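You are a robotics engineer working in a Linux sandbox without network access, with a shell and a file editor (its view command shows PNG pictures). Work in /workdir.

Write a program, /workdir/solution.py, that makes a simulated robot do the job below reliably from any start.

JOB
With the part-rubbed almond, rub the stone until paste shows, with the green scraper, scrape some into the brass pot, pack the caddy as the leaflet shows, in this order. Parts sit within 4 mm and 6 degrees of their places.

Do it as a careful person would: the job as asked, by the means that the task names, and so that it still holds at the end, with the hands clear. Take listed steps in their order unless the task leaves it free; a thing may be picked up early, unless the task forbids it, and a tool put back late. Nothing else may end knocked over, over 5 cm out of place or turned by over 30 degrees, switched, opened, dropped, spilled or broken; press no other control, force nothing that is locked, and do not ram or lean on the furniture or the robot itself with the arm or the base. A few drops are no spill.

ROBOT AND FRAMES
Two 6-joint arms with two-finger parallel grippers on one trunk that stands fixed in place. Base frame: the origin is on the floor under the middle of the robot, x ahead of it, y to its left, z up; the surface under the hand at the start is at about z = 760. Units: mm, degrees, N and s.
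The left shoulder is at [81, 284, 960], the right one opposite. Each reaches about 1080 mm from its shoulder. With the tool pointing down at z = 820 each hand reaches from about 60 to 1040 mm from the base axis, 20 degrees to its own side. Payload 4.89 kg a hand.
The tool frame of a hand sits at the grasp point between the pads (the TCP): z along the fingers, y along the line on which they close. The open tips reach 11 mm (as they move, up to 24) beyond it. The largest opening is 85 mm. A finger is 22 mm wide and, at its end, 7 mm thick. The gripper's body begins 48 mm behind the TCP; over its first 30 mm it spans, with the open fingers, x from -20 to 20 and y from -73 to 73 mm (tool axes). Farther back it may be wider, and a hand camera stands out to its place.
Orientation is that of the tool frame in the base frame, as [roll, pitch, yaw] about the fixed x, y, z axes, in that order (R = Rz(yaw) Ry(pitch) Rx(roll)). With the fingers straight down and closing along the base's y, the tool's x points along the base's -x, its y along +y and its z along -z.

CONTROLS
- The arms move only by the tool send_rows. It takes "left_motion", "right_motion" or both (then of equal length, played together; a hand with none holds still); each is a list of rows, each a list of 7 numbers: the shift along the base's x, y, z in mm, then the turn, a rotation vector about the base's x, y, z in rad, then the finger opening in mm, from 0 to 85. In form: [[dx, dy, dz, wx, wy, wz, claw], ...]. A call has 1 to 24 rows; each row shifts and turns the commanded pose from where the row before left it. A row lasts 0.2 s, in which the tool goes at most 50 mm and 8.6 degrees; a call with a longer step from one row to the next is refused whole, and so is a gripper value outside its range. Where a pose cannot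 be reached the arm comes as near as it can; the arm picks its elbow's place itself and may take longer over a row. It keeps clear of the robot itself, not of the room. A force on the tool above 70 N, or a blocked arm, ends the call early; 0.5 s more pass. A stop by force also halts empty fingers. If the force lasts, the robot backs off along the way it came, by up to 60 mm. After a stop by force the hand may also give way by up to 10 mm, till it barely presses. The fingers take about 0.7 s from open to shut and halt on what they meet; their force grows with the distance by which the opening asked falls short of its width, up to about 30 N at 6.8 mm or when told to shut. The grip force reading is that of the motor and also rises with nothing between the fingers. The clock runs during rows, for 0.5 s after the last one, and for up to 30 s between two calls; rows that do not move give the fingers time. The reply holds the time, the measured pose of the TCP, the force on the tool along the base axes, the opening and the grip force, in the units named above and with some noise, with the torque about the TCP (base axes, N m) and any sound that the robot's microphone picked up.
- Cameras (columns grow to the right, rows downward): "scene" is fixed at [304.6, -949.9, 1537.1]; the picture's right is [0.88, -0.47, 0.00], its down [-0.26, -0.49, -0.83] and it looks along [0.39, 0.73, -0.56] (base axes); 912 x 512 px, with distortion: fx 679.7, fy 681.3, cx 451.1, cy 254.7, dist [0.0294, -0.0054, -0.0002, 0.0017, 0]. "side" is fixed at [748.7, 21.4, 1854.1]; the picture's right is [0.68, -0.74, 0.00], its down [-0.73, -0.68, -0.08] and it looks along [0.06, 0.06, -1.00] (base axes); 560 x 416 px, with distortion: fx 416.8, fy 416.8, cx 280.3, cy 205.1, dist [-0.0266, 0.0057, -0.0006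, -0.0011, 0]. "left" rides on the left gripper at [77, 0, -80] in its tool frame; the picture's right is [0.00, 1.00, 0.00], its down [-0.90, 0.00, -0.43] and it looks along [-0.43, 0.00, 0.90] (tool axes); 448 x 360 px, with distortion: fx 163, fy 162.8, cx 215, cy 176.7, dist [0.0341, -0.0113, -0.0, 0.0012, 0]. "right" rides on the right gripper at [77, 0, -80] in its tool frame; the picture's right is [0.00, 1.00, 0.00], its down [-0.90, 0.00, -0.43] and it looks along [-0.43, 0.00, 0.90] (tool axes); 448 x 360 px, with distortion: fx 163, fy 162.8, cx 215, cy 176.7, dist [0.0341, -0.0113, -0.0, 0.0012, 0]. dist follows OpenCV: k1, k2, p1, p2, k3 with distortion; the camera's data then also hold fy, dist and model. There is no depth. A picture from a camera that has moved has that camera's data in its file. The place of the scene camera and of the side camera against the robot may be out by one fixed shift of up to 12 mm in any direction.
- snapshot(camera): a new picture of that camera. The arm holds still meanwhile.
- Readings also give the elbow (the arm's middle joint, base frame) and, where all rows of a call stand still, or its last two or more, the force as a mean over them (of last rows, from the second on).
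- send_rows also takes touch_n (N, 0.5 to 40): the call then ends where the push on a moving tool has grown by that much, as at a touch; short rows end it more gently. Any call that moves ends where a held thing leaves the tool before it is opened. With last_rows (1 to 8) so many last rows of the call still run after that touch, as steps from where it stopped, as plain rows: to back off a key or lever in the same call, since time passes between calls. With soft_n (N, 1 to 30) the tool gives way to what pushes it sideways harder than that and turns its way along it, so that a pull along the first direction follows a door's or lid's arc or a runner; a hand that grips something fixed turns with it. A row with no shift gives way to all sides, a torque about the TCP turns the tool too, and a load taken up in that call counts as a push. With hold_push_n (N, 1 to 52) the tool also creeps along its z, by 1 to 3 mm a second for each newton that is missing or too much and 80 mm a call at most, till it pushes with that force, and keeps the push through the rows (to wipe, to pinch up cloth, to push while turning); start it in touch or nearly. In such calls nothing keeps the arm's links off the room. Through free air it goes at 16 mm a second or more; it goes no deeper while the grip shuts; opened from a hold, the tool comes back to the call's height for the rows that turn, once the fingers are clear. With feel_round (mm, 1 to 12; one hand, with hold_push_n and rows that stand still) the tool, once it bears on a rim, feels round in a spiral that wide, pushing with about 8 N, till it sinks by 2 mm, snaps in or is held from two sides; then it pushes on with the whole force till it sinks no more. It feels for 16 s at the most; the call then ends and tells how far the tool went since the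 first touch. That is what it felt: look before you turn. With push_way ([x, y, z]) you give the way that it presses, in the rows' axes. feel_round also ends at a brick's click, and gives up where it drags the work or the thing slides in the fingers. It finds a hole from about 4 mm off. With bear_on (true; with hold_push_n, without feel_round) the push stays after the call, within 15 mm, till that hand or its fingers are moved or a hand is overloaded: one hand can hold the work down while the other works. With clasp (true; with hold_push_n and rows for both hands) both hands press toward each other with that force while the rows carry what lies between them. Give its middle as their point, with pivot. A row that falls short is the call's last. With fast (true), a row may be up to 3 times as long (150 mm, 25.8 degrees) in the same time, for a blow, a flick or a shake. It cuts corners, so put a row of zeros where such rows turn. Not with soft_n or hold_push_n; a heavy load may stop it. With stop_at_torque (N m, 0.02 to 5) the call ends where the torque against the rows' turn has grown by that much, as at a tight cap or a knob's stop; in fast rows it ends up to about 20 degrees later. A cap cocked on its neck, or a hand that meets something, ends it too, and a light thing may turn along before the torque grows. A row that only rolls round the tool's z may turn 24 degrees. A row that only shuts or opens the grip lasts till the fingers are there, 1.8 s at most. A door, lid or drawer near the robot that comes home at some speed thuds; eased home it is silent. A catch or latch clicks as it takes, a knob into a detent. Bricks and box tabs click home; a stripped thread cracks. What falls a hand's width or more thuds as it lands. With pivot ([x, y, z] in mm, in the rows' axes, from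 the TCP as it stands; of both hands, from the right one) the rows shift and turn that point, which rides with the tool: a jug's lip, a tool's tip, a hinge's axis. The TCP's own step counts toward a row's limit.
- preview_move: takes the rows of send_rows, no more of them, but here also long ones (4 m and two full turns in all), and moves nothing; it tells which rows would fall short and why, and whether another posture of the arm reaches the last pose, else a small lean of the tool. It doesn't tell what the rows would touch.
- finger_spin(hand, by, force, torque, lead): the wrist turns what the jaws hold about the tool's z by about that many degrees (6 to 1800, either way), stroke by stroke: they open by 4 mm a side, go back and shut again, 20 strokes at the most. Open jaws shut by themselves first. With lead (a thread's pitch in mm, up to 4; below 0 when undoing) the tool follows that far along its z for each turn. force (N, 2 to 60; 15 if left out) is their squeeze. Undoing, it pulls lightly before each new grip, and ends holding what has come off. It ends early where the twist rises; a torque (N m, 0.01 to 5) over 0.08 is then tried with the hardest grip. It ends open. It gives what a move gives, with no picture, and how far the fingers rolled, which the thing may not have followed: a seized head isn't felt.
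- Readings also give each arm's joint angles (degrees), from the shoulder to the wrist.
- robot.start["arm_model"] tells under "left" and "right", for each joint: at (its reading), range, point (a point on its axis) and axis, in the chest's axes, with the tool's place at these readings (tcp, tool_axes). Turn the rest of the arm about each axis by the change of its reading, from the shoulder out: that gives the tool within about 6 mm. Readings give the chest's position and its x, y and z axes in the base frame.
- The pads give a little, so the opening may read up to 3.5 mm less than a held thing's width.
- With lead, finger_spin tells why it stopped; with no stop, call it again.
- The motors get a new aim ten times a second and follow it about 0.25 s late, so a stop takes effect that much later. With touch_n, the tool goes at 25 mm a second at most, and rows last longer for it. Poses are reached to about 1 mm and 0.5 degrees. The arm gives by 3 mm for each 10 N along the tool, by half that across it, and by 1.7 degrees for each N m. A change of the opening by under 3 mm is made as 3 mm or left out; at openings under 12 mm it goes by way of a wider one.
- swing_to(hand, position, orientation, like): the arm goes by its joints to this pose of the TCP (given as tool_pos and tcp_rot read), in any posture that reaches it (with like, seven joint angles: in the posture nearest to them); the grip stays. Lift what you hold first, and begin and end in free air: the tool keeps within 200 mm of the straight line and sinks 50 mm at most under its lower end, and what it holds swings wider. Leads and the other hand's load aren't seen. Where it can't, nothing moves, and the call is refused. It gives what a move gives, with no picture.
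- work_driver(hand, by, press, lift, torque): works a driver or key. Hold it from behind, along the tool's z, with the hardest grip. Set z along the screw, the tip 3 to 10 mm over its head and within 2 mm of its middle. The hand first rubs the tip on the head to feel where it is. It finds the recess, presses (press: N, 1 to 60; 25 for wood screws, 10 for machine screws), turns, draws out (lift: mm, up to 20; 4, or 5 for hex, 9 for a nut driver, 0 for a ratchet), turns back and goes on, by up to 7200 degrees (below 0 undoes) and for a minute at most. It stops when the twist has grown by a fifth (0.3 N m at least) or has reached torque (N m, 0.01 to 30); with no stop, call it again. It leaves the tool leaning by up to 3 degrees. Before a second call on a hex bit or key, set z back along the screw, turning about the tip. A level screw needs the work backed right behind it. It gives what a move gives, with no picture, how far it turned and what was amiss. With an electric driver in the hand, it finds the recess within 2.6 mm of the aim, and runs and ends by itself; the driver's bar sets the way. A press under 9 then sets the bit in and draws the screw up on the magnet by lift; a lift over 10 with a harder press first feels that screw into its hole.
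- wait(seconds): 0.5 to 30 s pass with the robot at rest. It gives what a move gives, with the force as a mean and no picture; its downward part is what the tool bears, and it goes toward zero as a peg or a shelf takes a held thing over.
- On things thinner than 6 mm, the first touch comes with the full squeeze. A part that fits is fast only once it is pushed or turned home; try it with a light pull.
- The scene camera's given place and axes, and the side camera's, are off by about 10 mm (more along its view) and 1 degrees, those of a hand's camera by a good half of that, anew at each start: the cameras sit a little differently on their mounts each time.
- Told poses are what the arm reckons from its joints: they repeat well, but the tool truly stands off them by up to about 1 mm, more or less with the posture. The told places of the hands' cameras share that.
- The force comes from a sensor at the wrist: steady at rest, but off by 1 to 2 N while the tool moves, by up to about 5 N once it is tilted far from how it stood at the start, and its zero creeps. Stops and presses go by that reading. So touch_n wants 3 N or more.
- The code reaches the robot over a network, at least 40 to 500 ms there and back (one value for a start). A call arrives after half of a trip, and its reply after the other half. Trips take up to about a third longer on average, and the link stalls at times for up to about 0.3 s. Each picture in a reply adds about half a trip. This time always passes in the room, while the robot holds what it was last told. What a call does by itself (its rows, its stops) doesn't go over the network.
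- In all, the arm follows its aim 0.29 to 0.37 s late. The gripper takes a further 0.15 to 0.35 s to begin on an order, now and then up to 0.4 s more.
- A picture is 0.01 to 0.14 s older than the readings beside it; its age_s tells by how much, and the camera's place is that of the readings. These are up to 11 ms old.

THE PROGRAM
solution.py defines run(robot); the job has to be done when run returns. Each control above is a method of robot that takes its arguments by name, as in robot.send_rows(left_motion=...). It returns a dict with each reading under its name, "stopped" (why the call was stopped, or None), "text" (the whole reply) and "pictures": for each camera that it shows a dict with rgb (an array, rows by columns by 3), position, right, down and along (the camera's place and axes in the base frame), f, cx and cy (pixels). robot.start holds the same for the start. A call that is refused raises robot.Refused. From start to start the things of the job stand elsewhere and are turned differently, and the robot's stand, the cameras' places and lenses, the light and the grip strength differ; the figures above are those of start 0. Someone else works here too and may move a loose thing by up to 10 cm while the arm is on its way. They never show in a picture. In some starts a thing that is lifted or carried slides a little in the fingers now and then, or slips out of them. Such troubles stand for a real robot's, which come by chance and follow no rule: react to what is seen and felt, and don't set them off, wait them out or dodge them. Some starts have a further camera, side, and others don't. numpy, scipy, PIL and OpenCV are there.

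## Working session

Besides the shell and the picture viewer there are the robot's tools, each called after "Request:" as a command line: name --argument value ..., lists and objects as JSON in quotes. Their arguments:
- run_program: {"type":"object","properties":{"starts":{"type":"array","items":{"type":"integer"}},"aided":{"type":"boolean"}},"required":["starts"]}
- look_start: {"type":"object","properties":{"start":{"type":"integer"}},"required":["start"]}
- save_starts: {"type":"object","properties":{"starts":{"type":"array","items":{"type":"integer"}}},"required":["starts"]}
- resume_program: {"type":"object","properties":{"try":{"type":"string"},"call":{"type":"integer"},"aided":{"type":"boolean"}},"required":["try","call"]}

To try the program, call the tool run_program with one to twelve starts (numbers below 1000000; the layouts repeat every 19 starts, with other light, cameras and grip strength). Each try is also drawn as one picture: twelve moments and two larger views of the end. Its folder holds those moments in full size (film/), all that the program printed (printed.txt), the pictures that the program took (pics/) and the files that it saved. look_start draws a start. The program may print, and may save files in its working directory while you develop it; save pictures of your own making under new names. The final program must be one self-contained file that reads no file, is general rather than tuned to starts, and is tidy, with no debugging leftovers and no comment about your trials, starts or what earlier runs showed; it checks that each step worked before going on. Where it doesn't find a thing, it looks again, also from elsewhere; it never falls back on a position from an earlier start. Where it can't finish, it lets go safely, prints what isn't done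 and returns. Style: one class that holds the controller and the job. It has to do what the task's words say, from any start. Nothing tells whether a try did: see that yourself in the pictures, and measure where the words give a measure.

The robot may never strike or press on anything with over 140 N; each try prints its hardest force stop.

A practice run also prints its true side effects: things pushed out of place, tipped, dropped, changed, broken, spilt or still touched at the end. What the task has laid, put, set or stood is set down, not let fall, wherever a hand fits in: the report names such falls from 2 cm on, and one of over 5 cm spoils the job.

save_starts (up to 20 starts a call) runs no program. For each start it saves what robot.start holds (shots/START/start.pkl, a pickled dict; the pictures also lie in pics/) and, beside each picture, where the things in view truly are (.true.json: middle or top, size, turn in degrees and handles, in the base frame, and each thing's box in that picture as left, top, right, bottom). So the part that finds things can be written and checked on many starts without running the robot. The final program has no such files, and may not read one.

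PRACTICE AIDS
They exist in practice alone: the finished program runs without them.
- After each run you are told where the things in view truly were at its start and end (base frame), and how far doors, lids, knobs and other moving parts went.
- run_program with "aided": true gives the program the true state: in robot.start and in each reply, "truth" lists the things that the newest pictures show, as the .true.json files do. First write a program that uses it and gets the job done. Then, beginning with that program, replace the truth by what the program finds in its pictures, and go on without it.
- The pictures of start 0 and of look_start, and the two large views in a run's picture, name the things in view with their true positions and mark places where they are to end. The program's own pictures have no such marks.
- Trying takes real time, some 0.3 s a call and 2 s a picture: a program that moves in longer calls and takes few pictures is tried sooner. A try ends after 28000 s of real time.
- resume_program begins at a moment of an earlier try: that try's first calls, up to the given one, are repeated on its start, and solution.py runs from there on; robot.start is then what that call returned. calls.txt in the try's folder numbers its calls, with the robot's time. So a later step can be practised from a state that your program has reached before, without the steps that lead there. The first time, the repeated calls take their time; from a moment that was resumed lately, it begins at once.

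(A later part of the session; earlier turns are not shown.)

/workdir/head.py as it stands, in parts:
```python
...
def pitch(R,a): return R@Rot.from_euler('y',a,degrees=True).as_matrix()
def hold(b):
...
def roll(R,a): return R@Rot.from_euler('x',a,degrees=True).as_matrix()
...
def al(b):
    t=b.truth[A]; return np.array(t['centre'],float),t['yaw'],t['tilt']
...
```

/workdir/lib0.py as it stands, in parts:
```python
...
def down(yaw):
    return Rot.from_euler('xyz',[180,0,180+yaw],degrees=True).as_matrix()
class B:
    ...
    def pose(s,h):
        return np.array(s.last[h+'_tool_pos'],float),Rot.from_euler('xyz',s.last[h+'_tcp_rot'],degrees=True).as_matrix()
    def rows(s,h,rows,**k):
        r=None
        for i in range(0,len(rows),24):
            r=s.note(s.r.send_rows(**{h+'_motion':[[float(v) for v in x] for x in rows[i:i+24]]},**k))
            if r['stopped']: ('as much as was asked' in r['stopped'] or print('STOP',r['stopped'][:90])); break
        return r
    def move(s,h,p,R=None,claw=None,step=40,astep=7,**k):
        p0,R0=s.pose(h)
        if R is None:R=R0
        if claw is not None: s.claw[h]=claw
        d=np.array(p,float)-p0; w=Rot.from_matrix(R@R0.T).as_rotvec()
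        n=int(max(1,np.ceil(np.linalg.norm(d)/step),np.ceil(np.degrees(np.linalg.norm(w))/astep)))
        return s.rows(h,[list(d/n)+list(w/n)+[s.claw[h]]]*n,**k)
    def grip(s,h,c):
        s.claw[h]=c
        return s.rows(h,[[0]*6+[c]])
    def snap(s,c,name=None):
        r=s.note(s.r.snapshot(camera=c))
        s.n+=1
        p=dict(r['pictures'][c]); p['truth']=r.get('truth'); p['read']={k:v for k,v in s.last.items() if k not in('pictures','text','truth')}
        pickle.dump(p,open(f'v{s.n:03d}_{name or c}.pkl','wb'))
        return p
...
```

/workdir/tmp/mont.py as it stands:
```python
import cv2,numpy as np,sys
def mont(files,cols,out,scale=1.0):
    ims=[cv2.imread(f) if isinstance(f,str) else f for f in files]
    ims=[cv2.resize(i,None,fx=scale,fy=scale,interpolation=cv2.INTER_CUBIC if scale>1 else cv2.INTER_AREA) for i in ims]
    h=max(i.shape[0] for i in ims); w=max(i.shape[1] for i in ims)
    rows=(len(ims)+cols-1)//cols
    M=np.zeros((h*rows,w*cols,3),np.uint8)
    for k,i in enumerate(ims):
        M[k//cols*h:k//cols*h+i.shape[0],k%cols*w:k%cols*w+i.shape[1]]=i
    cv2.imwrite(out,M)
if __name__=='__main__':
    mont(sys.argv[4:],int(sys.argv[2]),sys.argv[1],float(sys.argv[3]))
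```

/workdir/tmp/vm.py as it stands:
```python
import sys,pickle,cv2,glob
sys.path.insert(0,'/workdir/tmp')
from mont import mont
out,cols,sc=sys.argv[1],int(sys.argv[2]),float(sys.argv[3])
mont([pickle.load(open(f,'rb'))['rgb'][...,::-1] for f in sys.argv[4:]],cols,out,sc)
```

Request:
run_program --starts '[0,1,8,17]' --aided true

```text
start 0: the program ran to its end; ended at 151 s after 64 calls; force stops 0; side effects: stone is still touched; picture: runs/036_start0/film.png
truly, at the start (base frame, mm): part-rubbed almond middle [961.0, 70.0, 779.0], turned 171.0 degrees; rubbing stone middle [958.0, 85.0, 769.0], turned -67.0 degrees; green scraper middle [708.0, 241.0, 767.0], turned 0.0 degrees; brass pot middle [893.0, -111.0, 773.0], turned -72.0 degrees; teak caddy middle [707.0, 11.0, 769.0], turned -106.0 degrees; face-pack spatula middle [695.0, -299.0, 764.0], turned 83.0 degrees; sandalwood stick middle [670.0, 304.0, 768.0], turned 15.0 degrees; turmeric root middle [709.0, 370.0, 767.0], turned 26.0 degrees; nutmeg middle [697.0, 415.0, 769.0], turned -7.0 degrees; pot lid middle [798.0, -243.0, 773.0], turned -61.0 degrees; small steel bowl middle [905.0, -219.0, 775.0], turned -87.0 degrees; almond middle [832.0, 394.0, 764.0], turned 33.0 degrees; almond middle [833.0, 247.0, 764.0], turned -47.0 degrees; left table drawer middle [711.0, 343.0, 645.0], slid to 0.0 (shut 0.0, open 300.0)
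truly, at the end (base frame, mm): part-rubbed almond middle [981.0, 96.0, 779.0], turned -163.0 degrees; rubbing stone middle [959.0, 85.0, 769.0], turned -66.0 degrees; green scraper middle [708.0, 241.0, 767.0], turned 0.0 degrees; brass pot middle [893.0, -111.0, 773.0], turned -72.0 degrees; teak caddy middle [707.0, 11.0, 769.0], turned -106.0 degrees; face-pack spatula middle [695.0, -299.0, 764.0], turned 83.0 degrees; sandalwood stick middle [670.0, 304.0, 768.0], turned 15.0 degrees; turmeric root middle [709.0, 370.0, 767.0], turned 26.0 degrees; nutmeg middle [697.0, 415.0, 769.0], turned -7.0 degrees; pot lid middle [798.0, -243.0, 773.0], turned -61.0 degrees; fluted steel plate middle [956.0, 92.0, 771.0], turned -67.0 degrees; almond middle [833.0, 247.0, 764.0], turned -47.0 degrees; almond middle [881.0, 296.0, 768.0], turned -67.0 degrees; almond middle [901.0, 311.0, 768.0], turned -82.0 degrees; wide steel bowl middle [881.0, 310.0, 776.0], turned -87.0 degrees; almond middle [865.0, 313.0, 768.0], turned 108.0 degrees
truly, parts that move: left table drawer slides from 0 (shut) to 300 (open) mm: 0 at the start, 0 to 0 on the way, 0 at the end
[2.3, 0.2, 1.0] g7.6 0.3 rel[  6.   6. -26.] y-178.0 t1 st[958.0, 85.0]
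   [-20.    6.4  -1.5] dyaw -16 tipz 777.5 [958.6, 68.3, 803.7] F[1.9, 0.1, 0.3] g7.6 0.1 rel[ 17.  17. -25.] y-167.0 t1 st[958.0, 85.0]
== 1 f0 0.7 tipz 783.1 [967.6, 79.3, 809.3] F[2.1, 0.6, 0.9] g7.6 0.1 rel[  8.   6. -30.] y-167.0 t1 st[958.0, 85.0]
   [-11.6   2.1   3.1] dyaw -15 tipz 782.1 [963.8, 76.0, 808.3] F[2.1, 0.1, 0.1] g7.6 0.0 rel[ 12.   9. -29.] y-166.0 t1 st[958.0, 85.0]
== 2 f0 -0.1 tipz 785.3 [967.2, 79.5, 811.5] F[2.1, 0.8, 0.8] g7.6 0.1 rel[  9.   6. -32.] y-166.0 t1 st[958.0, 85.0]
   [-11.4   2.6   5.4] dyaw -15 tipz 784.4 [964.2, 75.7, 810.6] F[2.2, 1.1, 0.3] g7.6 0.0 rel[ 12.   9. -32.] y-166.0 t1 st[958.0, 85.0]
== 3 f0 0.7 tipz 779.7 [967.3, 80.4, 805.9] F[2.1, 0.8, 0.9] g7.6 0.0 rel[  9.   5. -27.] y-166.0 t1 st[958.0, 85.0]
   [-17.5   8.5  -0.4] dyaw 1 tipz 778.6 [964.6, 76.5, 804.8] F[2.0, 0.5, 0.3] g7.6 0.1 rel[ 14.  18. -26.] y-150.0 t1 st[958.0, 85.0]
== 4 f0 0.3 tipz 788.1 [967.1, 82.5, 814.3] F[1.6, 0.1, 0.0] g7.6 0.0 rel[ 12.  12. -35.] y-149.0 t1 st[958.0, 85.0]
   [-17.    7.3   7.6] dyaw 2 tipz 786.6 [964.5, 77.8, 812.8] F[2.0, 0.6, 0.0] g7.6 0.0 rel[ 14.  16. -34.] y-149.0 t1 st[959.0, 86.0]
== 5 f0 0.4 tipz 791.3 [967.0, 82.6, 817.5] F[2.3, 0.9, 0.0] g7.6 0.0 rel[ 12.  11. -38.] y-149.0 t1 st[959.0, 86.0]
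   [-16.5   6.3  11.4] dyaw 2 tipz 790.4 [964.4, 79.0, 816.6] F[1.9, 0.4, -0.3] g7.6 0.1 rel[ 15.  15. -38.] y-149.0 t1 st[959.0, 86.0]
== 6 f0 -0.1 tipz 793.0 [966.6, 83.7, 819.2] F[1.9, 0.8, 0.6] g7.6 0.0 rel[ 12.  10. -40.] y-149.0 t1 st[959.0, 86.0]
   [-16.4   5.6  13.5] dyaw 2 tipz 792.5 [964.2, 79.7, 818.7] F[1.5, 0.8, 0.6] g7.6 0.1 rel[ 15.  14. -40.] y-149.0 t1 st[959.0, 86.0]
== 7 f0 0.8 tipz 794.1 [966.8, 84.2, 820.3] F[1.8, 0.9, 0.5] g7.6 0.0 rel[ 12.  10. -41.] y-149.0 t1 st[959.0, 86.0]
   [-15.8   5.7  14.4] dyaw 2 tipz 793.4 [964.8, 79.7, 819.5] F[1.7, 0.6, 0.1] g7.6 0.0 rel[ 14.  14. -40.] y-149.0 t1 st[959.0, 86.0]
== 8 f0 0.5 tipz 795.5 [966.8, 83.7, 821.7] F[1.6, 1.3, 0.6] g7.6 0.1 rel[ 12.  10. -43.] y-149.0 t1 st[959.0, 86.0]
   [-15.8   5.9  16.3] dyaw 2 tipz 795.3 [964.9, 79.5, 821.4] F[1.6, 0.9, 0.2] g7.6 0.1 rel[ 14.  14. -42.] y-149.0 t1 st[959.0, 86.0]
== 9 f0 0.4 tipz 778.6 [965.1, 86.0, 804.8] F[1.7, 0.8, 0.7] g7.6 0.0 rel[ 14.   8. -26.] y-149.0 t1 st[959.0, 86.0]
   [-17.9   4.9  -1.5] dyaw -12 tipz 777.5 [964.6, 81.4, 803.6] F[1.8, 0.5, 0.1] g7.6 0.0 rel[ 16.  15. -25.] y-163.0 t1 st[959.0, 86.0]
total 0 146.7

start 1: the program ran to its end; ended at 159 s after 66 calls; force stops 0; side effects: stone is still touched; picture: runs/036_start1/film.png
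truly, at the start (base frame, mm): part-rubbed almond middle [973.0, 1.0, 779.0], turned 157.0 degrees; rubbing stone middle [974.0, 16.0, 769.0], turned -81.0 degrees; green scraper middle [736.0, 148.0, 767.0], turned -174.0 degrees; brass pot middle [899.0, -197.0, 773.0], turned -91.0 degrees; teak caddy middle [758.0, -52.0, 769.0], turned -90.0 degrees; face-pack spatula middle [769.0, -372.0, 764.0], turned 163.0 degrees; sandalwood stick middle [716.0, 233.0, 768.0], turned -10.0 degrees; turmeric root middle [742.0, 297.0, 767.0], turned 19.0 degrees; nutmeg middle [722.0, 349.0, 769.0], turned 7.0 degrees; pot lid middle [848.0, -283.0, 773.0], turned -81.0 degrees; almond middle [856.0, 332.0, 764.0], turned 36.0 degrees; almond middle [895.0, 253.0, 768.0], turned 111.0 degrees; almond middle [867.0, 185.0, 764.0], turned -44.0 degrees; almond middle [911.0, 267.0, 768.0], turned 86.0 degrees; wide steel bowl middle [910.0, 251.0, 776.0], turned -84.0 degrees; almond middle [912.0, 237.0, 768.0], turned -64.0 degrees
truly, at the end (base frame, mm): part-rubbed almond middle [1000.0, 27.0, 781.0], turned -166.0 degrees; rubbing stone middle [980.0, 18.0, 771.0], turned -79.0 degrees; green scraper middle [736.0, 148.0, 767.0], turned -174.0 degrees; brass pot middle [899.0, -197.0, 773.0], turned -91.0 degrees; teak caddy middle [758.0, -52.0, 769.0], turned -90.0 degrees; face-pack spatula middle [769.0, -372.0, 764.0], turned 163.0 degrees; sandalwood stick middle [716.0, 233.0, 768.0], turned -10.0 degrees; turmeric root middle [742.0, 297.0, 767.0], turned 19.0 degrees; nutmeg middle [722.0, 349.0, 769.0], turned 7.0 degrees; pot lid middle [848.0, -283.0, 773.0], turned -81.0 degrees; fluted steel plate middle [976.0, 22.0, 771.0], turned -83.0 degrees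; almond middle [867.0, 185.0, 764.0], turned -44.0 degrees; almond middle [912.0, 237.0, 768.0], turned -64.0 degrees; almond middle [930.0, 253.0, 768.0], turned -79.0 degrees; wide steel bowl middle [910.0, 251.0, 776.0], turned -84.0 degrees; almond middle [895.0, 253.0, 768.0], turned 111.0 degrees
8.] y167.0 t1 st[974.0, 16.0]
   [-21.3   7.3  -2.2] dyaw -21 tipz 778.8 [973.6, 1.5, 805.2] F[0.0, -1.2, -0.5] g8.2 0.4 rel[ 16.  16. -24.] y-176.0 t3 st[974.0, 17.0]
== 1 f0 -0.4 tipz 785.6 [982.4, 10.3, 811.9] F[-0.1, -0.8, 0.5] g8.2 0.0 rel[  8.   7. -29.] y-177.0 t4 st[974.0, 17.0]
   [-13.9   3.4   2.6] dyaw -21 tipz 784.6 [978.1, 8.0, 811.0] F[-0.3, -1.3, -0.1] g8.2 0.0 rel[ 12.   9. -29.] y-176.0 t4 st[975.0, 17.0]
== 2 f0 0.0 tipz 786.6 [982.6, 12.0, 813.0] F[-0.3, -0.2, -0.2] g8.2 0.0 rel[  7.   5. -30.] y-176.0 t5 st[975.0, 17.0]
   [-13.3   2.7   3.5] dyaw -21 tipz 786.5 [978.3, 8.9, 812.9] F[0.4, -1.2, 0.0] g8.2 0.0 rel[ 12.   8. -30.] y-176.0 t5 st[975.0, 17.0]
== 3 f0 -0.9 tipz 788.6 [982.1, 12.1, 815.0] F[-0.2, -0.3, -0.6] g8.2 0.0 rel[  8.   5. -32.] y-176.0 t5 st[975.0, 17.0]
   [-13.6   2.8   5. ] dyaw -21 tipz 788.0 [978.1, 9.0, 814.4] F[-0.2, -1.3, 0.3] g8.2 0.1 rel[ 12.   8. -31.] y-176.0 t5 st[975.0, 17.0]
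== 4 f0 0.3 tipz 787.3 [982.2, 11.8, 813.7] F[0.0, -0.6, 0.1] g8.2 0.1 rel[  9.   5. -31.] y-176.0 t5 st[975.0, 17.0]
   [-14.    2.    2.5] dyaw -21 tipz 785.5 [978.3, 9.5, 811.9] F[0.2, -0.9, -0.4] g8.2 0.2 rel[ 13.   8. -29.] y-176.0 t5 st[975.0, 17.0]
== 5 f0 0.2 tipz 788.3 [982.7, 12.3, 814.7] F[-0.1, -0.9, 0.3] g8.2 0.0 rel[  8.   5. -32.] y-176.0 t5 st[975.0, 17.0]
   [-13.7   1.8   4.5] dyaw -21 tipz 787.5 [978.5, 9.7, 813.9] F[0.4, -1.4, -0.5] g8.2 0.1 rel[ 12.   7. -31.] y-176.0 t5 st[975.0, 17.0]
== 6 f0 0.0 tipz 779.4 [983.2, 12.1, 805.8] F[-0.6, -0.2, 0.9] g8.2 0.5 rel[  9.   5. -25.] y180.0 t27 st[977.0, 17.0]
   [-20.7   7.4  -3.1] dyaw -12 tipz 776.9 [980.8, 9.4, 803.3] F[-1.0, -0.8, 1.1] g8.2 0.0 rel[ 16.  16. -23.] y-167.0 t2 st[977.0, 17.0]
== 7 f0 -0.1 tipz 787.7 [982.4, 13.6, 814.1] F[-0.2, -0.7, -0.1] g8.2 0.1 rel[ 15.  12. -32.] y-168.0 t4 st[977.0, 17.0]
   [-23.2   7.    6. ] dyaw -12 tipz 787.0 [979.2, 9.7, 813.4] F[-0.4, -1.1, -0.9] g8.2 0.0 rel[ 19.  16. -32.] y-167.0 t3 st[978.0, 17.0]
== 8 f0 0.1 tipz 794.3 [982.5, 14.5, 820.7] F[0.0, -1.1, 0.0] g8.2 0.0 rel[ 16.  12. -40.] y-167.0 t3 st[978.0, 18.0]
   [-24.2   6.2  12.1] dyaw -12 tipz 793.1 [978.9, 9.9, 819.5] F[-0.7, -1.2, 0.0] g8.2 0.0 rel[ 20.  16. -38.] y-167.0 t3 st[979.0, 18.0]
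== 9 f0 -0.1 tipz 798.3 [982.6, 14.3, 824.7] F[-0.9, -0.9, 0.0] g8.2 0.0 rel[ 16.  12. -44.] y-167.0 t3 st[979.0, 18.0]
   [-24.5   7.4  17. ] dyaw -12 tipz 798.0 [979.0, 9.7, 824.4] F[0.6, -0.8, 0.3] g8.2 0.0 rel[ 20.  17. -43.] y-167.0 t3 st[979.0, 18.0]
total 0 155.9

start 8: the program ran to its end; ended at 145 s after 62 calls; force stops 0; side effects: stone is still touched; picture: runs/036_start8/film.png
truly, at the start (base frame, mm): part-rubbed almond middle [933.0, -2.0, 779.0], turned 143.0 degrees; rubbing stone middle [937.0, 12.0, 769.0], turned -95.0 degrees; green scraper middle [657.0, 200.0, 767.0], turned 0.0 degrees; brass pot middle [809.0, -135.0, 773.0], turned -100.0 degrees; teak caddy middle [676.0, -18.0, 769.0], turned -84.0 degrees; face-pack spatula middle [683.0, -356.0, 764.0], turned -155.0 degrees; sandalwood stick middle [701.0, 253.0, 768.0], turned 10.0 degrees; turmeric root middle [731.0, 310.0, 767.0], turned -33.0 degrees; nutmeg middle [716.0, 366.0, 769.0], turned 0.0 degrees; pot lid middle [685.0, -228.0, 773.0], turned -97.0 degrees; almond middle [820.0, 190.0, 764.0], turned -51.0 degrees; almond middle [829.0, 337.0, 764.0], turned 29.0 degrees; almond middle [856.0, 253.0, 768.0], turned 104.0 degrees; wide steel bowl middle [872.0, 250.0, 776.0], turned -91.0 degrees; almond middle [871.0, 236.0, 768.0], turned -71.0 degrees; almond middle [875.0, 265.0, 768.0], turned 79.0 degrees
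truly, at the end (base frame, mm): part-rubbed almond middle [958.0, 10.0, 779.0], turned -136.0 degrees; rubbing stone middle [938.0, 13.0, 769.0], turned -95.0 degrees; green scraper middle [657.0, 200.0, 767.0], turned 0.0 degrees; brass pot middle [809.0, -135.0, 773.0], turned -100.0 degrees; teak caddy middle [676.0, -18.0, 769.0], turned -84.0 degrees; face-pack spatula middle [683.0, -356.0, 764.0], turned -155.0 degrees; sandalwood stick middle [701.0, 253.0, 768.0], turned 10.0 degrees; turmeric root middle [731.0, 310.0, 767.0], turned -33.0 degrees; nutmeg middle [716.0, 366.0, 769.0], turned 0.0 degrees; pot lid middle [685.0, -228.0, 773.0], turned -97.0 degrees; fluted steel plate middle [938.0, 19.0, 771.0], turned -95.0 degrees; almond middle [820.0, 190.0, 764.0], turned -51.0 degrees; almond middle [871.0, 236.0, 768.0], turned -71.0 degrees; almond middle [892.0, 248.0, 768.0], turned -86.0 degrees; wide steel bowl middle [872.0, 250.0, 776.0], turned -91.0 degrees; almond middle [856.0, 253.0, 768.0], turned 104.0 degrees
1 rel[ -4.   8. -26.] y145.0 t1 st[937.0, 13.0]
   [-16.5   5.8   0.3] dyaw -13 tipz 779.3 [937.4, -1.1, 805.3] F[-0.4, -0.2, -0.2] g7.7 0.1 rel[ 10.  10. -26.] y-175.0 t1 st[937.0, 13.0]
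== 1 f0 -0.6 tipz 782.2 [945.6, 6.1, 808.2] F[-0.3, 0.3, -0.3] g7.7 0.0 rel[  1.   3. -29.] y-176.0 t0 st[937.0, 13.0]
   [-14.    1.    2.6] dyaw -15 tipz 781.6 [941.4, 3.7, 807.7] F[0.0, 0.3, -0.6] g7.7 0.1 rel[  9.   5. -29.] y-169.0 t0 st[937.0, 13.0]
== 2 f0 -0.7 tipz 785.1 [946.3, 6.2, 811.1] F[-0.2, 0.3, -0.6] g7.7 0.0 rel[  4.   3. -32.] y-169.0 t0 st[937.0, 13.0]
   [-14.1   1.8   4.9] dyaw -15 tipz 783.9 [941.6, 2.9, 810.0] F[0.1, 0.4, -0.7] g7.7 0.1 rel[  8.   6. -31.] y-169.0 t0 st[937.0, 13.0]
== 3 f0 -0.5 tipz 779.1 [946.6, 7.6, 805.1] F[0.1, 0.3, 0.0] g7.7 0.0 rel[  4.   1. -26.] y-168.0 t0 st[937.0, 13.0]
   [-20.6   0.6  -0.7] dyaw 17 tipz 778.3 [943.1, 3.3, 804.4] F[-0.1, 0.2, -0.7] g7.7 0.1 rel[ 15.   8. -25.] y-137.0 t0 st[937.0, 13.0]
== 4 f0 -0.7 tipz 788.0 [947.1, 5.7, 814.0] F[-0.3, 0.6, -0.5] g7.7 0.0 rel[ 11.   5. -35.] y-137.0 t0 st[937.0, 13.0]
   [-20.4   0.8   8.1] dyaw 17 tipz 787.1 [943.4, 2.9, 813.2] F[0.2, 0.3, -0.5] g7.7 0.0 rel[ 15.   8. -34.] y-137.0 t0 st[937.0, 13.0]
== 5 f0 -0.5 tipz 793.8 [947.4, 5.6, 819.8] F[-0.1, 0.4, -0.4] g7.7 0.0 rel[ 11.   4. -41.] y-137.0 t0 st[937.0, 13.0]
   [-19.8   0.1  13.8] dyaw 17 tipz 792.8 [943.6, 2.8, 818.9] F[-0.1, 0.2, -0.9] g7.7 0.2 rel[ 14.   7. -40.] y-137.0 t0 st[937.0, 13.0]
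== 6 f0 -0.4 tipz 796.3 [947.5, 5.1, 822.3] F[-0.5, 0.2, -0.6] g7.7 0.1 rel[ 10.   5. -43.] y-137.0 t0 st[937.0, 13.0]
   [-19.6   0.4  16.6] dyaw 17 tipz 795.6 [943.9, 2.4, 821.7] F[0.5, -0.4, -0.1] g7.7 0.2 rel[ 14.   8. -43.] y-137.0 t0 st[937.0, 12.0]
== 7 f0 -0.4 tipz 792.4 [947.8, 5.7, 818.4] F[0.2, 0.2, -0.3] g7.7 0.0 rel[ 10.   4. -39.] y-136.0 t0 st[937.0, 12.0]
   [-19.9   0.6  12.8] dyaw 18 tipz 791.8 [943.8, 2.0, 817.9] F[0.0, 0.2, -0.7] g7.7 0.1 rel[ 14.   8. -39.] y-136.0 t0 st[938.0, 12.0]
== 8 f0 -0.6 tipz 796.5 [947.2, 5.5, 822.5] F[-0.2, 0.3, -0.4] g7.7 0.1 rel[ 11.   4. -44.] y-136.0 t0 st[938.0, 12.0]
   [-20.2   0.4  16.3] dyaw 18 tipz 795.3 [943.6, 1.9, 821.4] F[0.0, 0.1, -0.8] g7.7 0.2 rel[ 14.   8. -42.] y-136.0 t0 st[938.0, 12.0]
== 9 f0 -0.5 tipz 792.5 [947.4, 5.8, 818.5] F[-0.3, 0.3, -0.3] g7.7 0.1 rel[ 11.   4. -40.] y-136.0 t0 st[938.0, 13.0]
   [-19.8   0.6  12.4] dyaw 18 tipz 791.4 [944.0, 2.2, 817.5] F[0.2, -0.1, -0.7] g7.7 0.0 rel[ 14.   8. -38.] y-136.0 t0 st[938.0, 13.0]
total 0 140.6

start 17: the program ran to its end; ended at 228 s after 75 calls; force stops 0; side effects: stone is still touched; picture: runs/036_start17/film.png
truly, at the start (base frame, mm): part-rubbed almond middle [789.0, -202.0, 779.0], turned 149.0 degrees; rubbing stone middle [791.0, -188.0, 769.0], turned -89.0 degrees; green scraper middle [529.0, -42.0, 767.0], turned 14.0 degrees; brass pot middle [690.0, -403.0, 773.0], turned -92.0 degrees; teak caddy middle [582.0, -246.0, 769.0], turned -97.0 degrees; face-pack spatula middle [504.0, -569.0, 764.0], turned -110.0 degrees; sandalwood stick middle [592.0, 52.0, 768.0], turned 8.0 degrees; turmeric root middle [601.0, 101.0, 767.0], turned -5.0 degrees; nutmeg middle [579.0, 169.0, 769.0],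 turned -4.0 degrees; pot lid middle [584.0, -474.0, 773.0], turned -89.0 degrees; almond middle [713.0, 121.0, 764.0], turned 26.0 degrees; small steel bowl middle [720.0, -497.0, 775.0], turned -94.0 degrees; almond middle [737.0, 36.0, 768.0], turned 101.0 degrees; almond middle [699.0, -26.0, 764.0], turned -54.0 degrees; wide steel bowl middle [753.0, 32.0, 776.0], turned -94.0 degrees; almond middle [757.0, 47.0, 768.0], turned 76.0 degrees
truly, at the end (base frame, mm): part-rubbed almond middle [790.0, -202.0, 779.0], turned -153.0 degrees; rubbing stone middle [793.0, -187.0, 769.0], turned -89.0 degrees; green scraper middle [529.0, -42.0, 767.0], turned 14.0 degrees; brass pot middle [690.0, -403.0, 773.0], turned -92.0 degrees; teak caddy middle [582.0, -246.0, 769.0], turned -97.0 degrees; face-pack spatula middle [504.0, -569.0, 764.0], turned -110.0 degrees; sandalwood stick middle [592.0, 52.0, 768.0], turned 8.0 degrees; turmeric root middle [601.0, 101.0, 767.0], turned -5.0 degrees; nutmeg middle [579.0, 169.0, 769.0], turned -4.0 degrees; pot lid middle [584.0, -474.0, 773.0], turned -89.0 degrees; fluted steel plate middle [793.0, -181.0, 771.0], turned -89.0 degrees; almond middle [699.0, -26.0, 764.0], turned -54.0 degrees; almond middle [752.0, 18.0, 768.0], turned -74.0 degrees; almond middle [773.0, 30.0, 768.0], turned -89.0 degrees; wide steel bowl middle [753.0, 32.0, 776.0], turned -94.0 degrees; almond middle [737.0, 36.0, 768.0], turned 101.0 degrees
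-0.2, 0.4, 0.2] g7.4 0.0 rel[ -0.   0. -26.] y-164.0 t0 st[792.0, -187.0]
   [-5.3 -2.3  1.7] dyaw -5 tipz 780.7 [789.1, -203.2, 804.9] F[0.9, -1.6, 2.6] g7.4 0.6 rel[  6.  -1. -26.] y-168.0 t0 st[792.0, -187.0]
== 5 f0 -0.2 tipz 780.7 [794.0, -203.5, 804.9] F[-0.1, 0.1, 0.2] g7.4 0.1 rel[  1.   0. -26.] y-168.0 t0 st[792.0, -187.0]
   [-5.8 -2.5  1.7] dyaw 4 tipz 780.7 [790.6, -203.2, 804.9] F[0.1, -2.6, 3.7] g7.4 0.9 rel[  6.  -1. -26.] y-159.0 t0 st[792.0, -187.0]
== 6 f0 0.9 tipz 780.5 [796.4, -203.2, 804.7] F[-0.3, -0.1, 0.6] g7.4 0.0 rel[ -0.   0. -26.] y-159.0 t0 st[792.0, -187.0]
   [-6.3 -1.8  1.3] dyaw 5 tipz 780.3 [791.5, -203.0, 804.5] F[-0.6, -2.1, 3.5] g7.4 0.9 rel[  6.   0. -26.] y-158.0 t0 st[792.0, -187.0]
== 7 f0 0.8 tipz 781.4 [798.2, -203.5, 805.6] F[-0.6, -0.1, 0.4] g7.4 0.0 rel[ -0.   0. -27.] y-158.0 t0 st[792.0, -187.0]
   [-3.9 -3.1  2.1] dyaw 1 tipz 781.1 [793.4, -203.1, 805.3] F[0.8, -1.6, 1.7] g7.4 0.5 rel[  5.  -2. -26.] y-162.0 t0 st[792.0, -187.0]
   [-11.6  -0.7   0.3] dyaw 9 tipz 779.3 [789.7, -201.7, 803.5] F[0.1, -0.9, -0.3] g7.4 0.0 rel[ 11.   3. -24.] y-154.0 t0 st[792.0, -187.0]
== 8 f0 0.4 tipz 780.2 [800.8, -199.1, 804.4] F[0.4, -0.1, 0.2] g7.4 0.1 rel[  0.  -1. -25.] y-154.0 t0 st[793.0, -187.0]
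   [-4.3 -1.3  0.4] dyaw 10 tipz 779.4 [796.5, -200.9, 803.6] F[0.2, -1.0, 2.2] g8.2 2.5 rel[  4.  -0. -25.] y-153.0 t0 st[793.0, -187.0]
   [-4.5 -0.9  0.4] dyaw 11 tipz 779.4 [791.4, -201.3, 803.6] F[-1.3, -1.5, 1.5] g8.2 1.3 rel[  5.   0. -25.] y-152.0 t0 st[793.0, -187.0]
   [-4.3 -1.3  0.1] dyaw 11 tipz 779.1 [789.5, -201.9, 803.3] F[0.5, -1.1, 2.0] g8.6 1.2 rel[  4.  -0. -24.] y-152.0 t0 st[793.0, -187.0]
   [-4.3 -0.9 -0.2] dyaw 10 tipz 778.8 [788.6, -202.2, 803.0] F[0.5, -2.7, 3.2] g9.0 2.5 rel[  4.   0. -24.] y-153.0 t0 st[793.0, -187.0]
== 9 f0 0.0 tipz 780.1 [791.8, -200.7, 804.3] F[0.0, -0.2, 0.1] g7.4 0.0 rel[  0.  -1. -25.] y-152.0 t0 st[793.0, -187.0]
   [-0.8 -1.1  0.5] dyaw 10 tipz 779.5 [788.9, -203.2, 803.7] F[0.6, -1.2, 1.3] g8.2 2.1 rel[  1.  -1. -25.] y-153.0 t0 st[793.0, -187.0]
   [-0.9 -1.7  0.1] dyaw 11 tipz 779.1 [788.6, -201.6, 803.3] F[0.2, -1.3, 1.6] g8.2 1.7 rel[  1.  -1. -24.] y-152.0 t0 st[793.0, -187.0]
   [-1.2 -1.4 -0.1] dyaw 10 tipz 778.9 [790.4, -203.0, 803.1] F[1.2, -1.5, 2.0] g9.0 2.7 rel[  2.  -1. -24.] y-153.0 t0 st[793.0, -187.0]
   [-0.5 -0.9 -0.3] dyaw 10 tipz 778.7 [789.2, -201.3, 802.9] F[0.2, -2.6, 3.3] g9.0 2.7 rel[  1.  -1. -24.] y-153.0 t0 st[793.0, -187.0]
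total 3240 223.0
```

View /workdir/runs/036_start8/film.png

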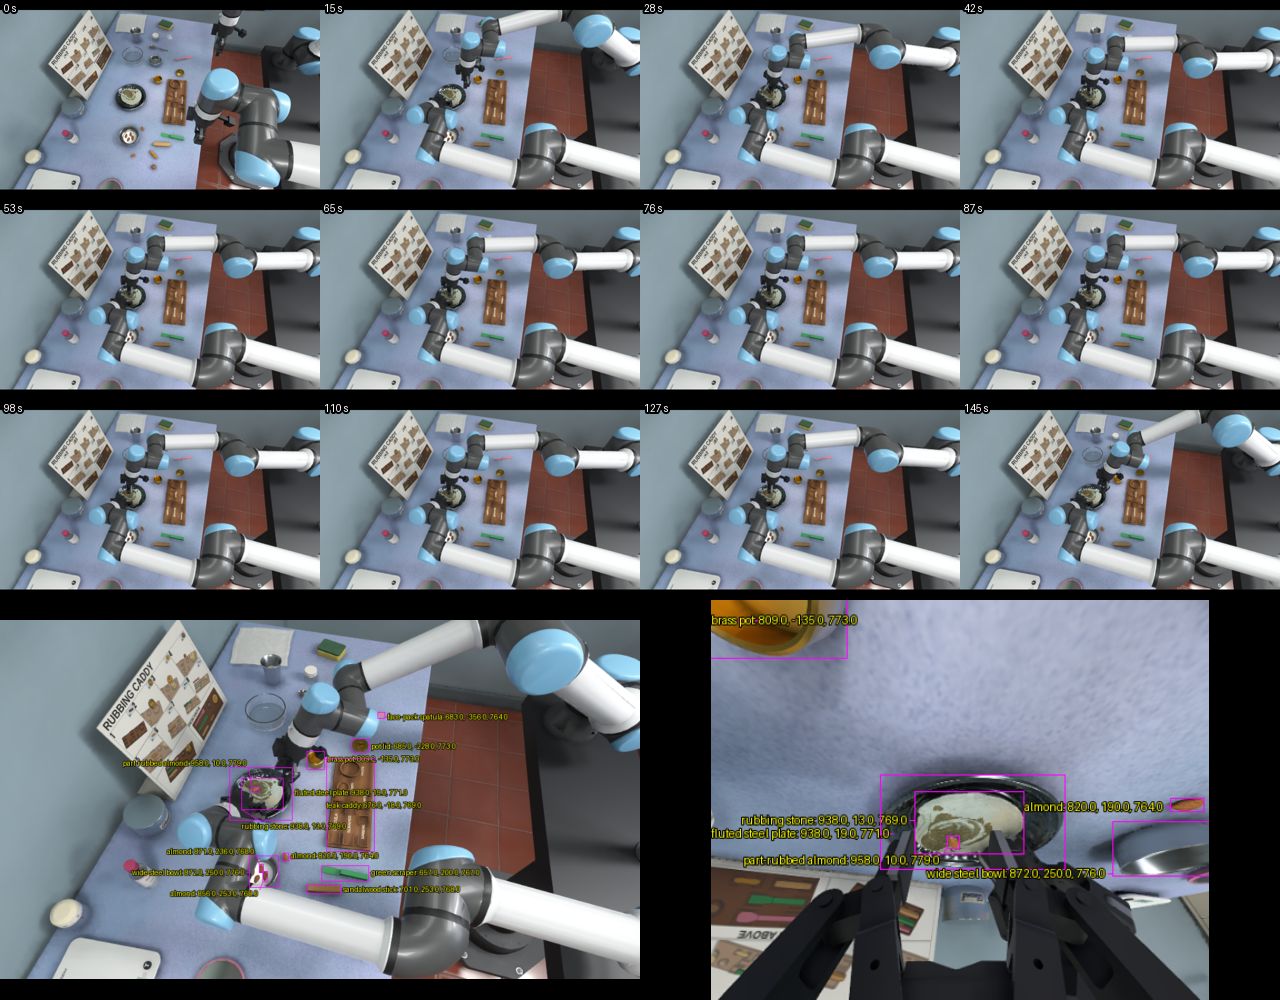

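```bash
cd /workdir; head -8 runs/036_start8/printed.txt | cut -c1-200; echo; head -8 runs/036_start0/printed.txt | cut -c1-200; echo; head -22 runs/036_start17/printed.txt | cut -c1-170; sed -n 1,22p runs/036_start8/calls.txt | cut -c1-260; python3 tmp/vm.py tmp/o.png 3 1 runs/036_start17/v*.pkl
```

```text
D 967.9116695236193 th 14.227917380904813 out 25.585505291485838 yaw 143.0
 20.1 [940.3, 67.0, 799.7] [179.5, 44.9, 80.2] F [1.9, -1.1, 1.9] T [0.17, 0.14, -0.17] gap 29.9 0.1
 22.6 [940.0, 67.2, 799.4] [179.5, 45.4, 80.1] F [2.3, -2.0, 14.8] T [0.08, 0.36, -0.18] gap 29.9 0.2
== 0 f0 -0.5 tipz 780.0 [937.2, -8.5, 805.2] F[-0.1, 0.4, -0.5] g8.8 0.1 rel[ -4.   8. -26.] y145.0 t1 st[937.0, 13.0]
   [-16.5   5.8   0.3] dyaw -13 tipz 779.3 [937.4, -1.1, 805.3] F[-0.4, -0.2, -0.2] g7.7 0.1 rel[ 10.  10. -26.] y-175.0 t1 st[937.0, 13.0]
== 1 f0 -0.6 tipz 782.2 [945.6, 6.1, 808.2] F[-0.3, 0.3, -0.3] g7.7 0.0 rel[  1.   3. -29.] y-176.0 t0 st[937.0, 13.0]
   [-14.    1.    2.6] dyaw -15 tipz 781.6 [941.4, 3.7, 807.7] F[0.0, 0.3, -0.6] g7.7 0.1 rel[  9.   5. -29.] y-169.0 t0 st[937.0, 13.0]
== 2 f0 -0.7 tipz 785.1 [946.3, 6.2, 811.1] F[-0.2, 0.3, -0.6] g7.7 0.0 rel[  4.   3. -32.] y-169.0 t0 st[937.0, 13.0]

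D 1025.6222501486598 th 30.35899047038063 out 28.539124205804367 yaw 171.0
 29.2 [956.4, 137.7, 799.4] [178.7, 44.8, 80.8] F [1.3, -0.5, 0.0] T [0.06, 0.2, -0.14] gap 29.6 0.1
 31.6 [955.7, 138.2, 798.5] [178.5, 45.3, 80.7] F [1.7, -0.9, 15.2] T [-0.12, 0.41, -0.16] gap 30.0 0.8
== 0 f0 0.3 tipz 778.7 [959.0, 65.1, 804.5] F[2.3, 0.2, 1.0] g7.6 0.3 rel[  6.   6. -26.] y-178.0 t1 st[958.0, 85.0]
   [-20.    6.4  -1.5] dyaw -16 tipz 777.5 [958.6, 68.3, 803.7] F[1.9, 0.1, 0.3] g7.6 0.1 rel[ 17.  17. -25.] y-167.0 t1 st[958.0, 85.0]
== 1 f0 0.7 tipz 783.1 [967.6, 79.3, 809.3] F[2.1, 0.6, 0.9] g7.6 0.1 rel[  8.   6. -30.] y-167.0 t1 st[958.0, 85.0]
   [-11.6   2.1   3.1] dyaw -15 tipz 782.1 [963.8, 76.0, 808.3] F[2.1, 0.1, 0.1] g7.6 0.0 rel[ 12.   9. -29.] y-166.0 t1 st[958.0, 85.0]
== 2 f0 -0.1 tipz 785.3 [967.2, 79.5, 811.5] F[2.1, 0.8, 0.8] g7.6 0.1 rel[  9.   6. -32.] y-166.0 t1 st[958.0, 85.0]

D 760.89749638174 th 0.0 out 16.648757029463546 yaw 149.0
 14.2 [799.0, -139.3, 798.7] [-179.7, 45.2, 79.9] F [-1.8, 1.2, 1.3] T [-0.15, -0.18, 0.16] gap 30.4 0.0
 16.9 [799.5, -139.2, 798.4] [-179.9, 45.7, 79.7] F [-4.8, 1.9, 16.2] T [-0.21, 0.05, 0.1] gap 30.8 1.2
== 0 f0 0.1 tipz 781.4 [788.8, -201.6, 805.6] F[-1.0, -0.8, 7.7] g0.0 2.9 rel[  0.  -0. -27.] y161.0 t0 st[792.0, -188.0]
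   [-1.7 -2.7  2.1] dyaw -9 tipz 781.1 [788.6, -202.0, 805.3] F[-0.2, -1.4, 2.2] g8.6 0.4 rel[  2.  -2. -26.] y-172.0 t0 st[792.0, -187.0]
   [-6.5 -2.4  1.8] dyaw -1 tipz 780.8 [790.1, -202.6, 805.0] F[0.0, -2.3, 3.6] g9.0 1.2 rel[  7.  -0. -26.] y-164.0 t0 st[792.0, -187.0]
== 1 f0 0.3 tipz 778.7 [797.2, -201.8, 802.9] F[-0.5, 0.0, 0.6] g9.0 1.0 rel[ -0.  -0. -24.] y-164.0 t0 st[792.0, -187.0]
   [ 1.9 -0.8  0.2] dyaw 0 tipz 779.2 [792.6, -201.7, 803.4] F[0.4, -0.4, 4.0] g8.6 2.0 rel[ -2.  -1. -24.] y-163.0 t0 st[792.0, -187.0]
   [ 0.8 -0.3  0. ] dyaw -1 tipz 779.0 [788.7, -203.4, 803.2] F[0.2, -1.5, 1.9] g8.6 2.4 rel[ -1.  -1. -24.] y-164.0 t0 st[792.0, -187.0]
   [ 1.4 -0.2 -0.4] dyaw -1 tipz 778.6 [790.3, -201.4, 802.8] F[0.0, -2.6, 4.0] g9.0 3.1 rel[ -1.  -1. -24.] y-164.0 t0 st[792.0, -187.0]
   [ 1.5 -0.7 -0.4] dyaw 0 tipz 778.6 [789.2, -201.9, 802.8] F[0.5, -1.9, 3.6] g9.4 3.2 rel[ -1.  -1. -24.] y-163.0 t0 st[792.0, -187.0]
== 2 f0 0.5 tipz 780.7 [788.6, -201.9, 804.9] F[0.2, 0.0, 0.4] g7.4 0.1 rel[ -1.  -0. -26.] y-164.0 t0 st[792.0, -187.0]
   [-5.1 -1.7  1.5] dyaw 2 tipz 780.5 [789.5, -203.7, 804.7] F[0.2, -1.8, 2.7] g7.4 0.9 rel[  6.  -0. -26.] y-161.0 t0 st[792.0, -187.0]
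== 3 f0 0.8 tipz 780.4 [793.8, -203.7, 804.6] F[-0.4, 0.3, -0.1] g7.4 0.1 rel[  1.  -0. -26.] y-162.0 t0 st[792.0, -187.0]
   [-2.4 -0.5  0.4] dyaw -3 tipz 779.4 [789.6, -202.3, 803.6] F[-0.3, -1.2, 1.6] g8.2 1.0 rel[  2.   0. -25.] y-166.0 t0 st[792.0, -187.0]
   [-2.1  0.   0.1] dyaw -2 tipz 779.1 [788.1, -202.7, 803.3] F[0.6, -1.2, 2.0] g8.6 1.8 rel[  2.   1. -24.] y-165.0 t0 st[792.0, -187.0]
   [-2.4 -0.4 -0.2] dyaw -2 tipz 778.8 [789.6, -202.4, 803.0] F[0.4, -1.0, 1.9] g8.6 2.1 rel[  2.   0. -24.] y-165.0 t0 st[792.0, -187.0]
   [-2.1 -0.2 -0.5] dyaw -1 tipz 778.5 [788.9, -201.5, 802.7] F[0.1, -2.5, 3.5] g9.0 2.9 rel[  2.   0. -24.] y-164.0 t0 st[792.0, -187.0]
== 4 f0 -0.4 tipz 780.8 [790.2, -200.4, 805.0] F[-0.2, 0.4, 0.2] g7.4 0.0 rel[ -0.   0. -26.] y-164.0 t0 st[792.0, -187.0]
   [-5.3 -2.3  1.7] dyaw -5 tipz 780.7 [789.1, -203.2, 804.9] F[0.9, -1.6, 2.6] g7.4 0.6 rel[  6.  -1. -26.] y-168.0 t0 st[792.0, -187.0]
== 5 f0 -0.2 tipz 780.7 [794.0, -203.5, 804.9] F[-0.1, 0.1, 0.2] g7.4 0.1 rel[  1.   0. -26.] y-168.0 t0 st[792.0, -187.0]
   [-5.8 -2.5  1.7] dyaw 4 tipz 780.7 [790.6, -203.2, 804.9] F[0.1, -2.6, 3.7] g7.4 0.9 rel[  6.  -1. -26.] y-159.0 t0 st[792.0, -187.0]
1 3.0 s send_rows
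2 3.3 s snapshot
3 7.8 s send_rows
4 9.3 s send_rows
5 15.2 s send_rows
6 20.1 s send_rows
7 22.6 s send_rows
8 25.1 s send_rows
9 26.6 s send_rows
10 27.8 s send_rows
11 30.1 s send_rows
12 35.8 s send_rows
13 37.0 s send_rows
14 38.2 s send_rows
15 39.3 s send_rows
16 41.6 s send_rows
17 47.3 s send_rows
18 48.5 s send_rows
19 49.6 s send_rows
20 50.8 s send_rows
21 52.9 s send_rows
22 58.6 s send_rows
```

```bash
cd /workdir; cat > e18.py <<'E'
def run(robot):
    b=B(robot); h='right'; T=b.truth
    a,yaw,_=al(b); home=a.copy(); gap={789:9,806:10}[int(a[0])]
    look=a+[20,-20,90]
    b.move(h,look,down(0),60); b.snap(h,'before')
    hold(b); b.grip(h,gap); b.rows(h,[[0]*6+[gap]]*5)
    for pi,ro,cx in [(0,0,0),(6,0,2),(0,6,0),(6,6,2),(10,0,3),(10,0,10),(0,10,0),(15,0,10),(20,0,11),(0,0,0)]:
        a,yaw,t=al(b); yaw=(yaw+90)%180-90
        if t>10 or a[2]<777: print('bad',a,t); break
        R=roll(pitch(down(yaw),-pi),ro); c=np.array([cx,0,24.2])
        p=np.array([a[0],a[1],779])-R@c
        b.move(h,p+[0,0,10],R); b.move(h,p+[0,0,6],R)
        f0=b.last[h+'_wrist_force'][2]
        b.move(h,p+[0,0,-5],R,touch_n=3,step=1.5); s='== %d %d %d g%.1f z%.1f'%(pi,ro,cx,b.last[h+'_finger_gap'],(b.pose(h)[0]+R@c)[2])
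        for k in range(4):
            f=b.last[h+'_wrist_force'][2]-f0; dz=-np.clip(3.5-f,-3,4)*(0.3 if k==0 else 0.15)
            q,Rq=b.pose(h); tip=q+Rq@c
            ang=np.arange(25)*2*np.pi/8
            P=np.outer(15*np.sin(ang),down(yaw)[:,1])
            back=(home-tip)*[1,1,0]; back*=min(1,5/max(np.linalg.norm(back),1e-6))
            P+=np.outer(np.arange(25)/24,back)
            if k==0: b.rows(h,[[0,0,dz,0,0,0,gap]]); dz=0
            b.rows(h,[[d[0],d[1],dz if i==0 else 0,0,0,0,gap] for i,d in enumerate(np.diff(P,axis=0))])
            q,Rq=b.pose(h); rel=down(yaw).T@(al(b)[0]-q-Rq@c); F=np.array(b.last[h+'_wrist_force'])
            s+=' | %.0f,%.0f y%.0f t%d z%.1f F%.1f/%.1f g%.1f'%(rel[0],rel[1],(al(b)[1]-yaw+90)%180-90,al(b)[2],(q+Rq@c)[2],np.hypot(*F[:2]),F[2]-f0,b.last[h+'_finger_gap'])
            if np.abs(rel[:2]).max()>7: break
        b.move(h,b.pose(h)[0]+[0,0,14]); print(s,'lifted',al(b)[0][2])
    b.move(h,look,down(0),60); b.snap(h,'after')
    b.move(h,look+[0,0,-40],down(0),60); b.snap(h,'after2')
E
cat lib0.py head.py e18.py > solution.py
```

```text
(no output)
```

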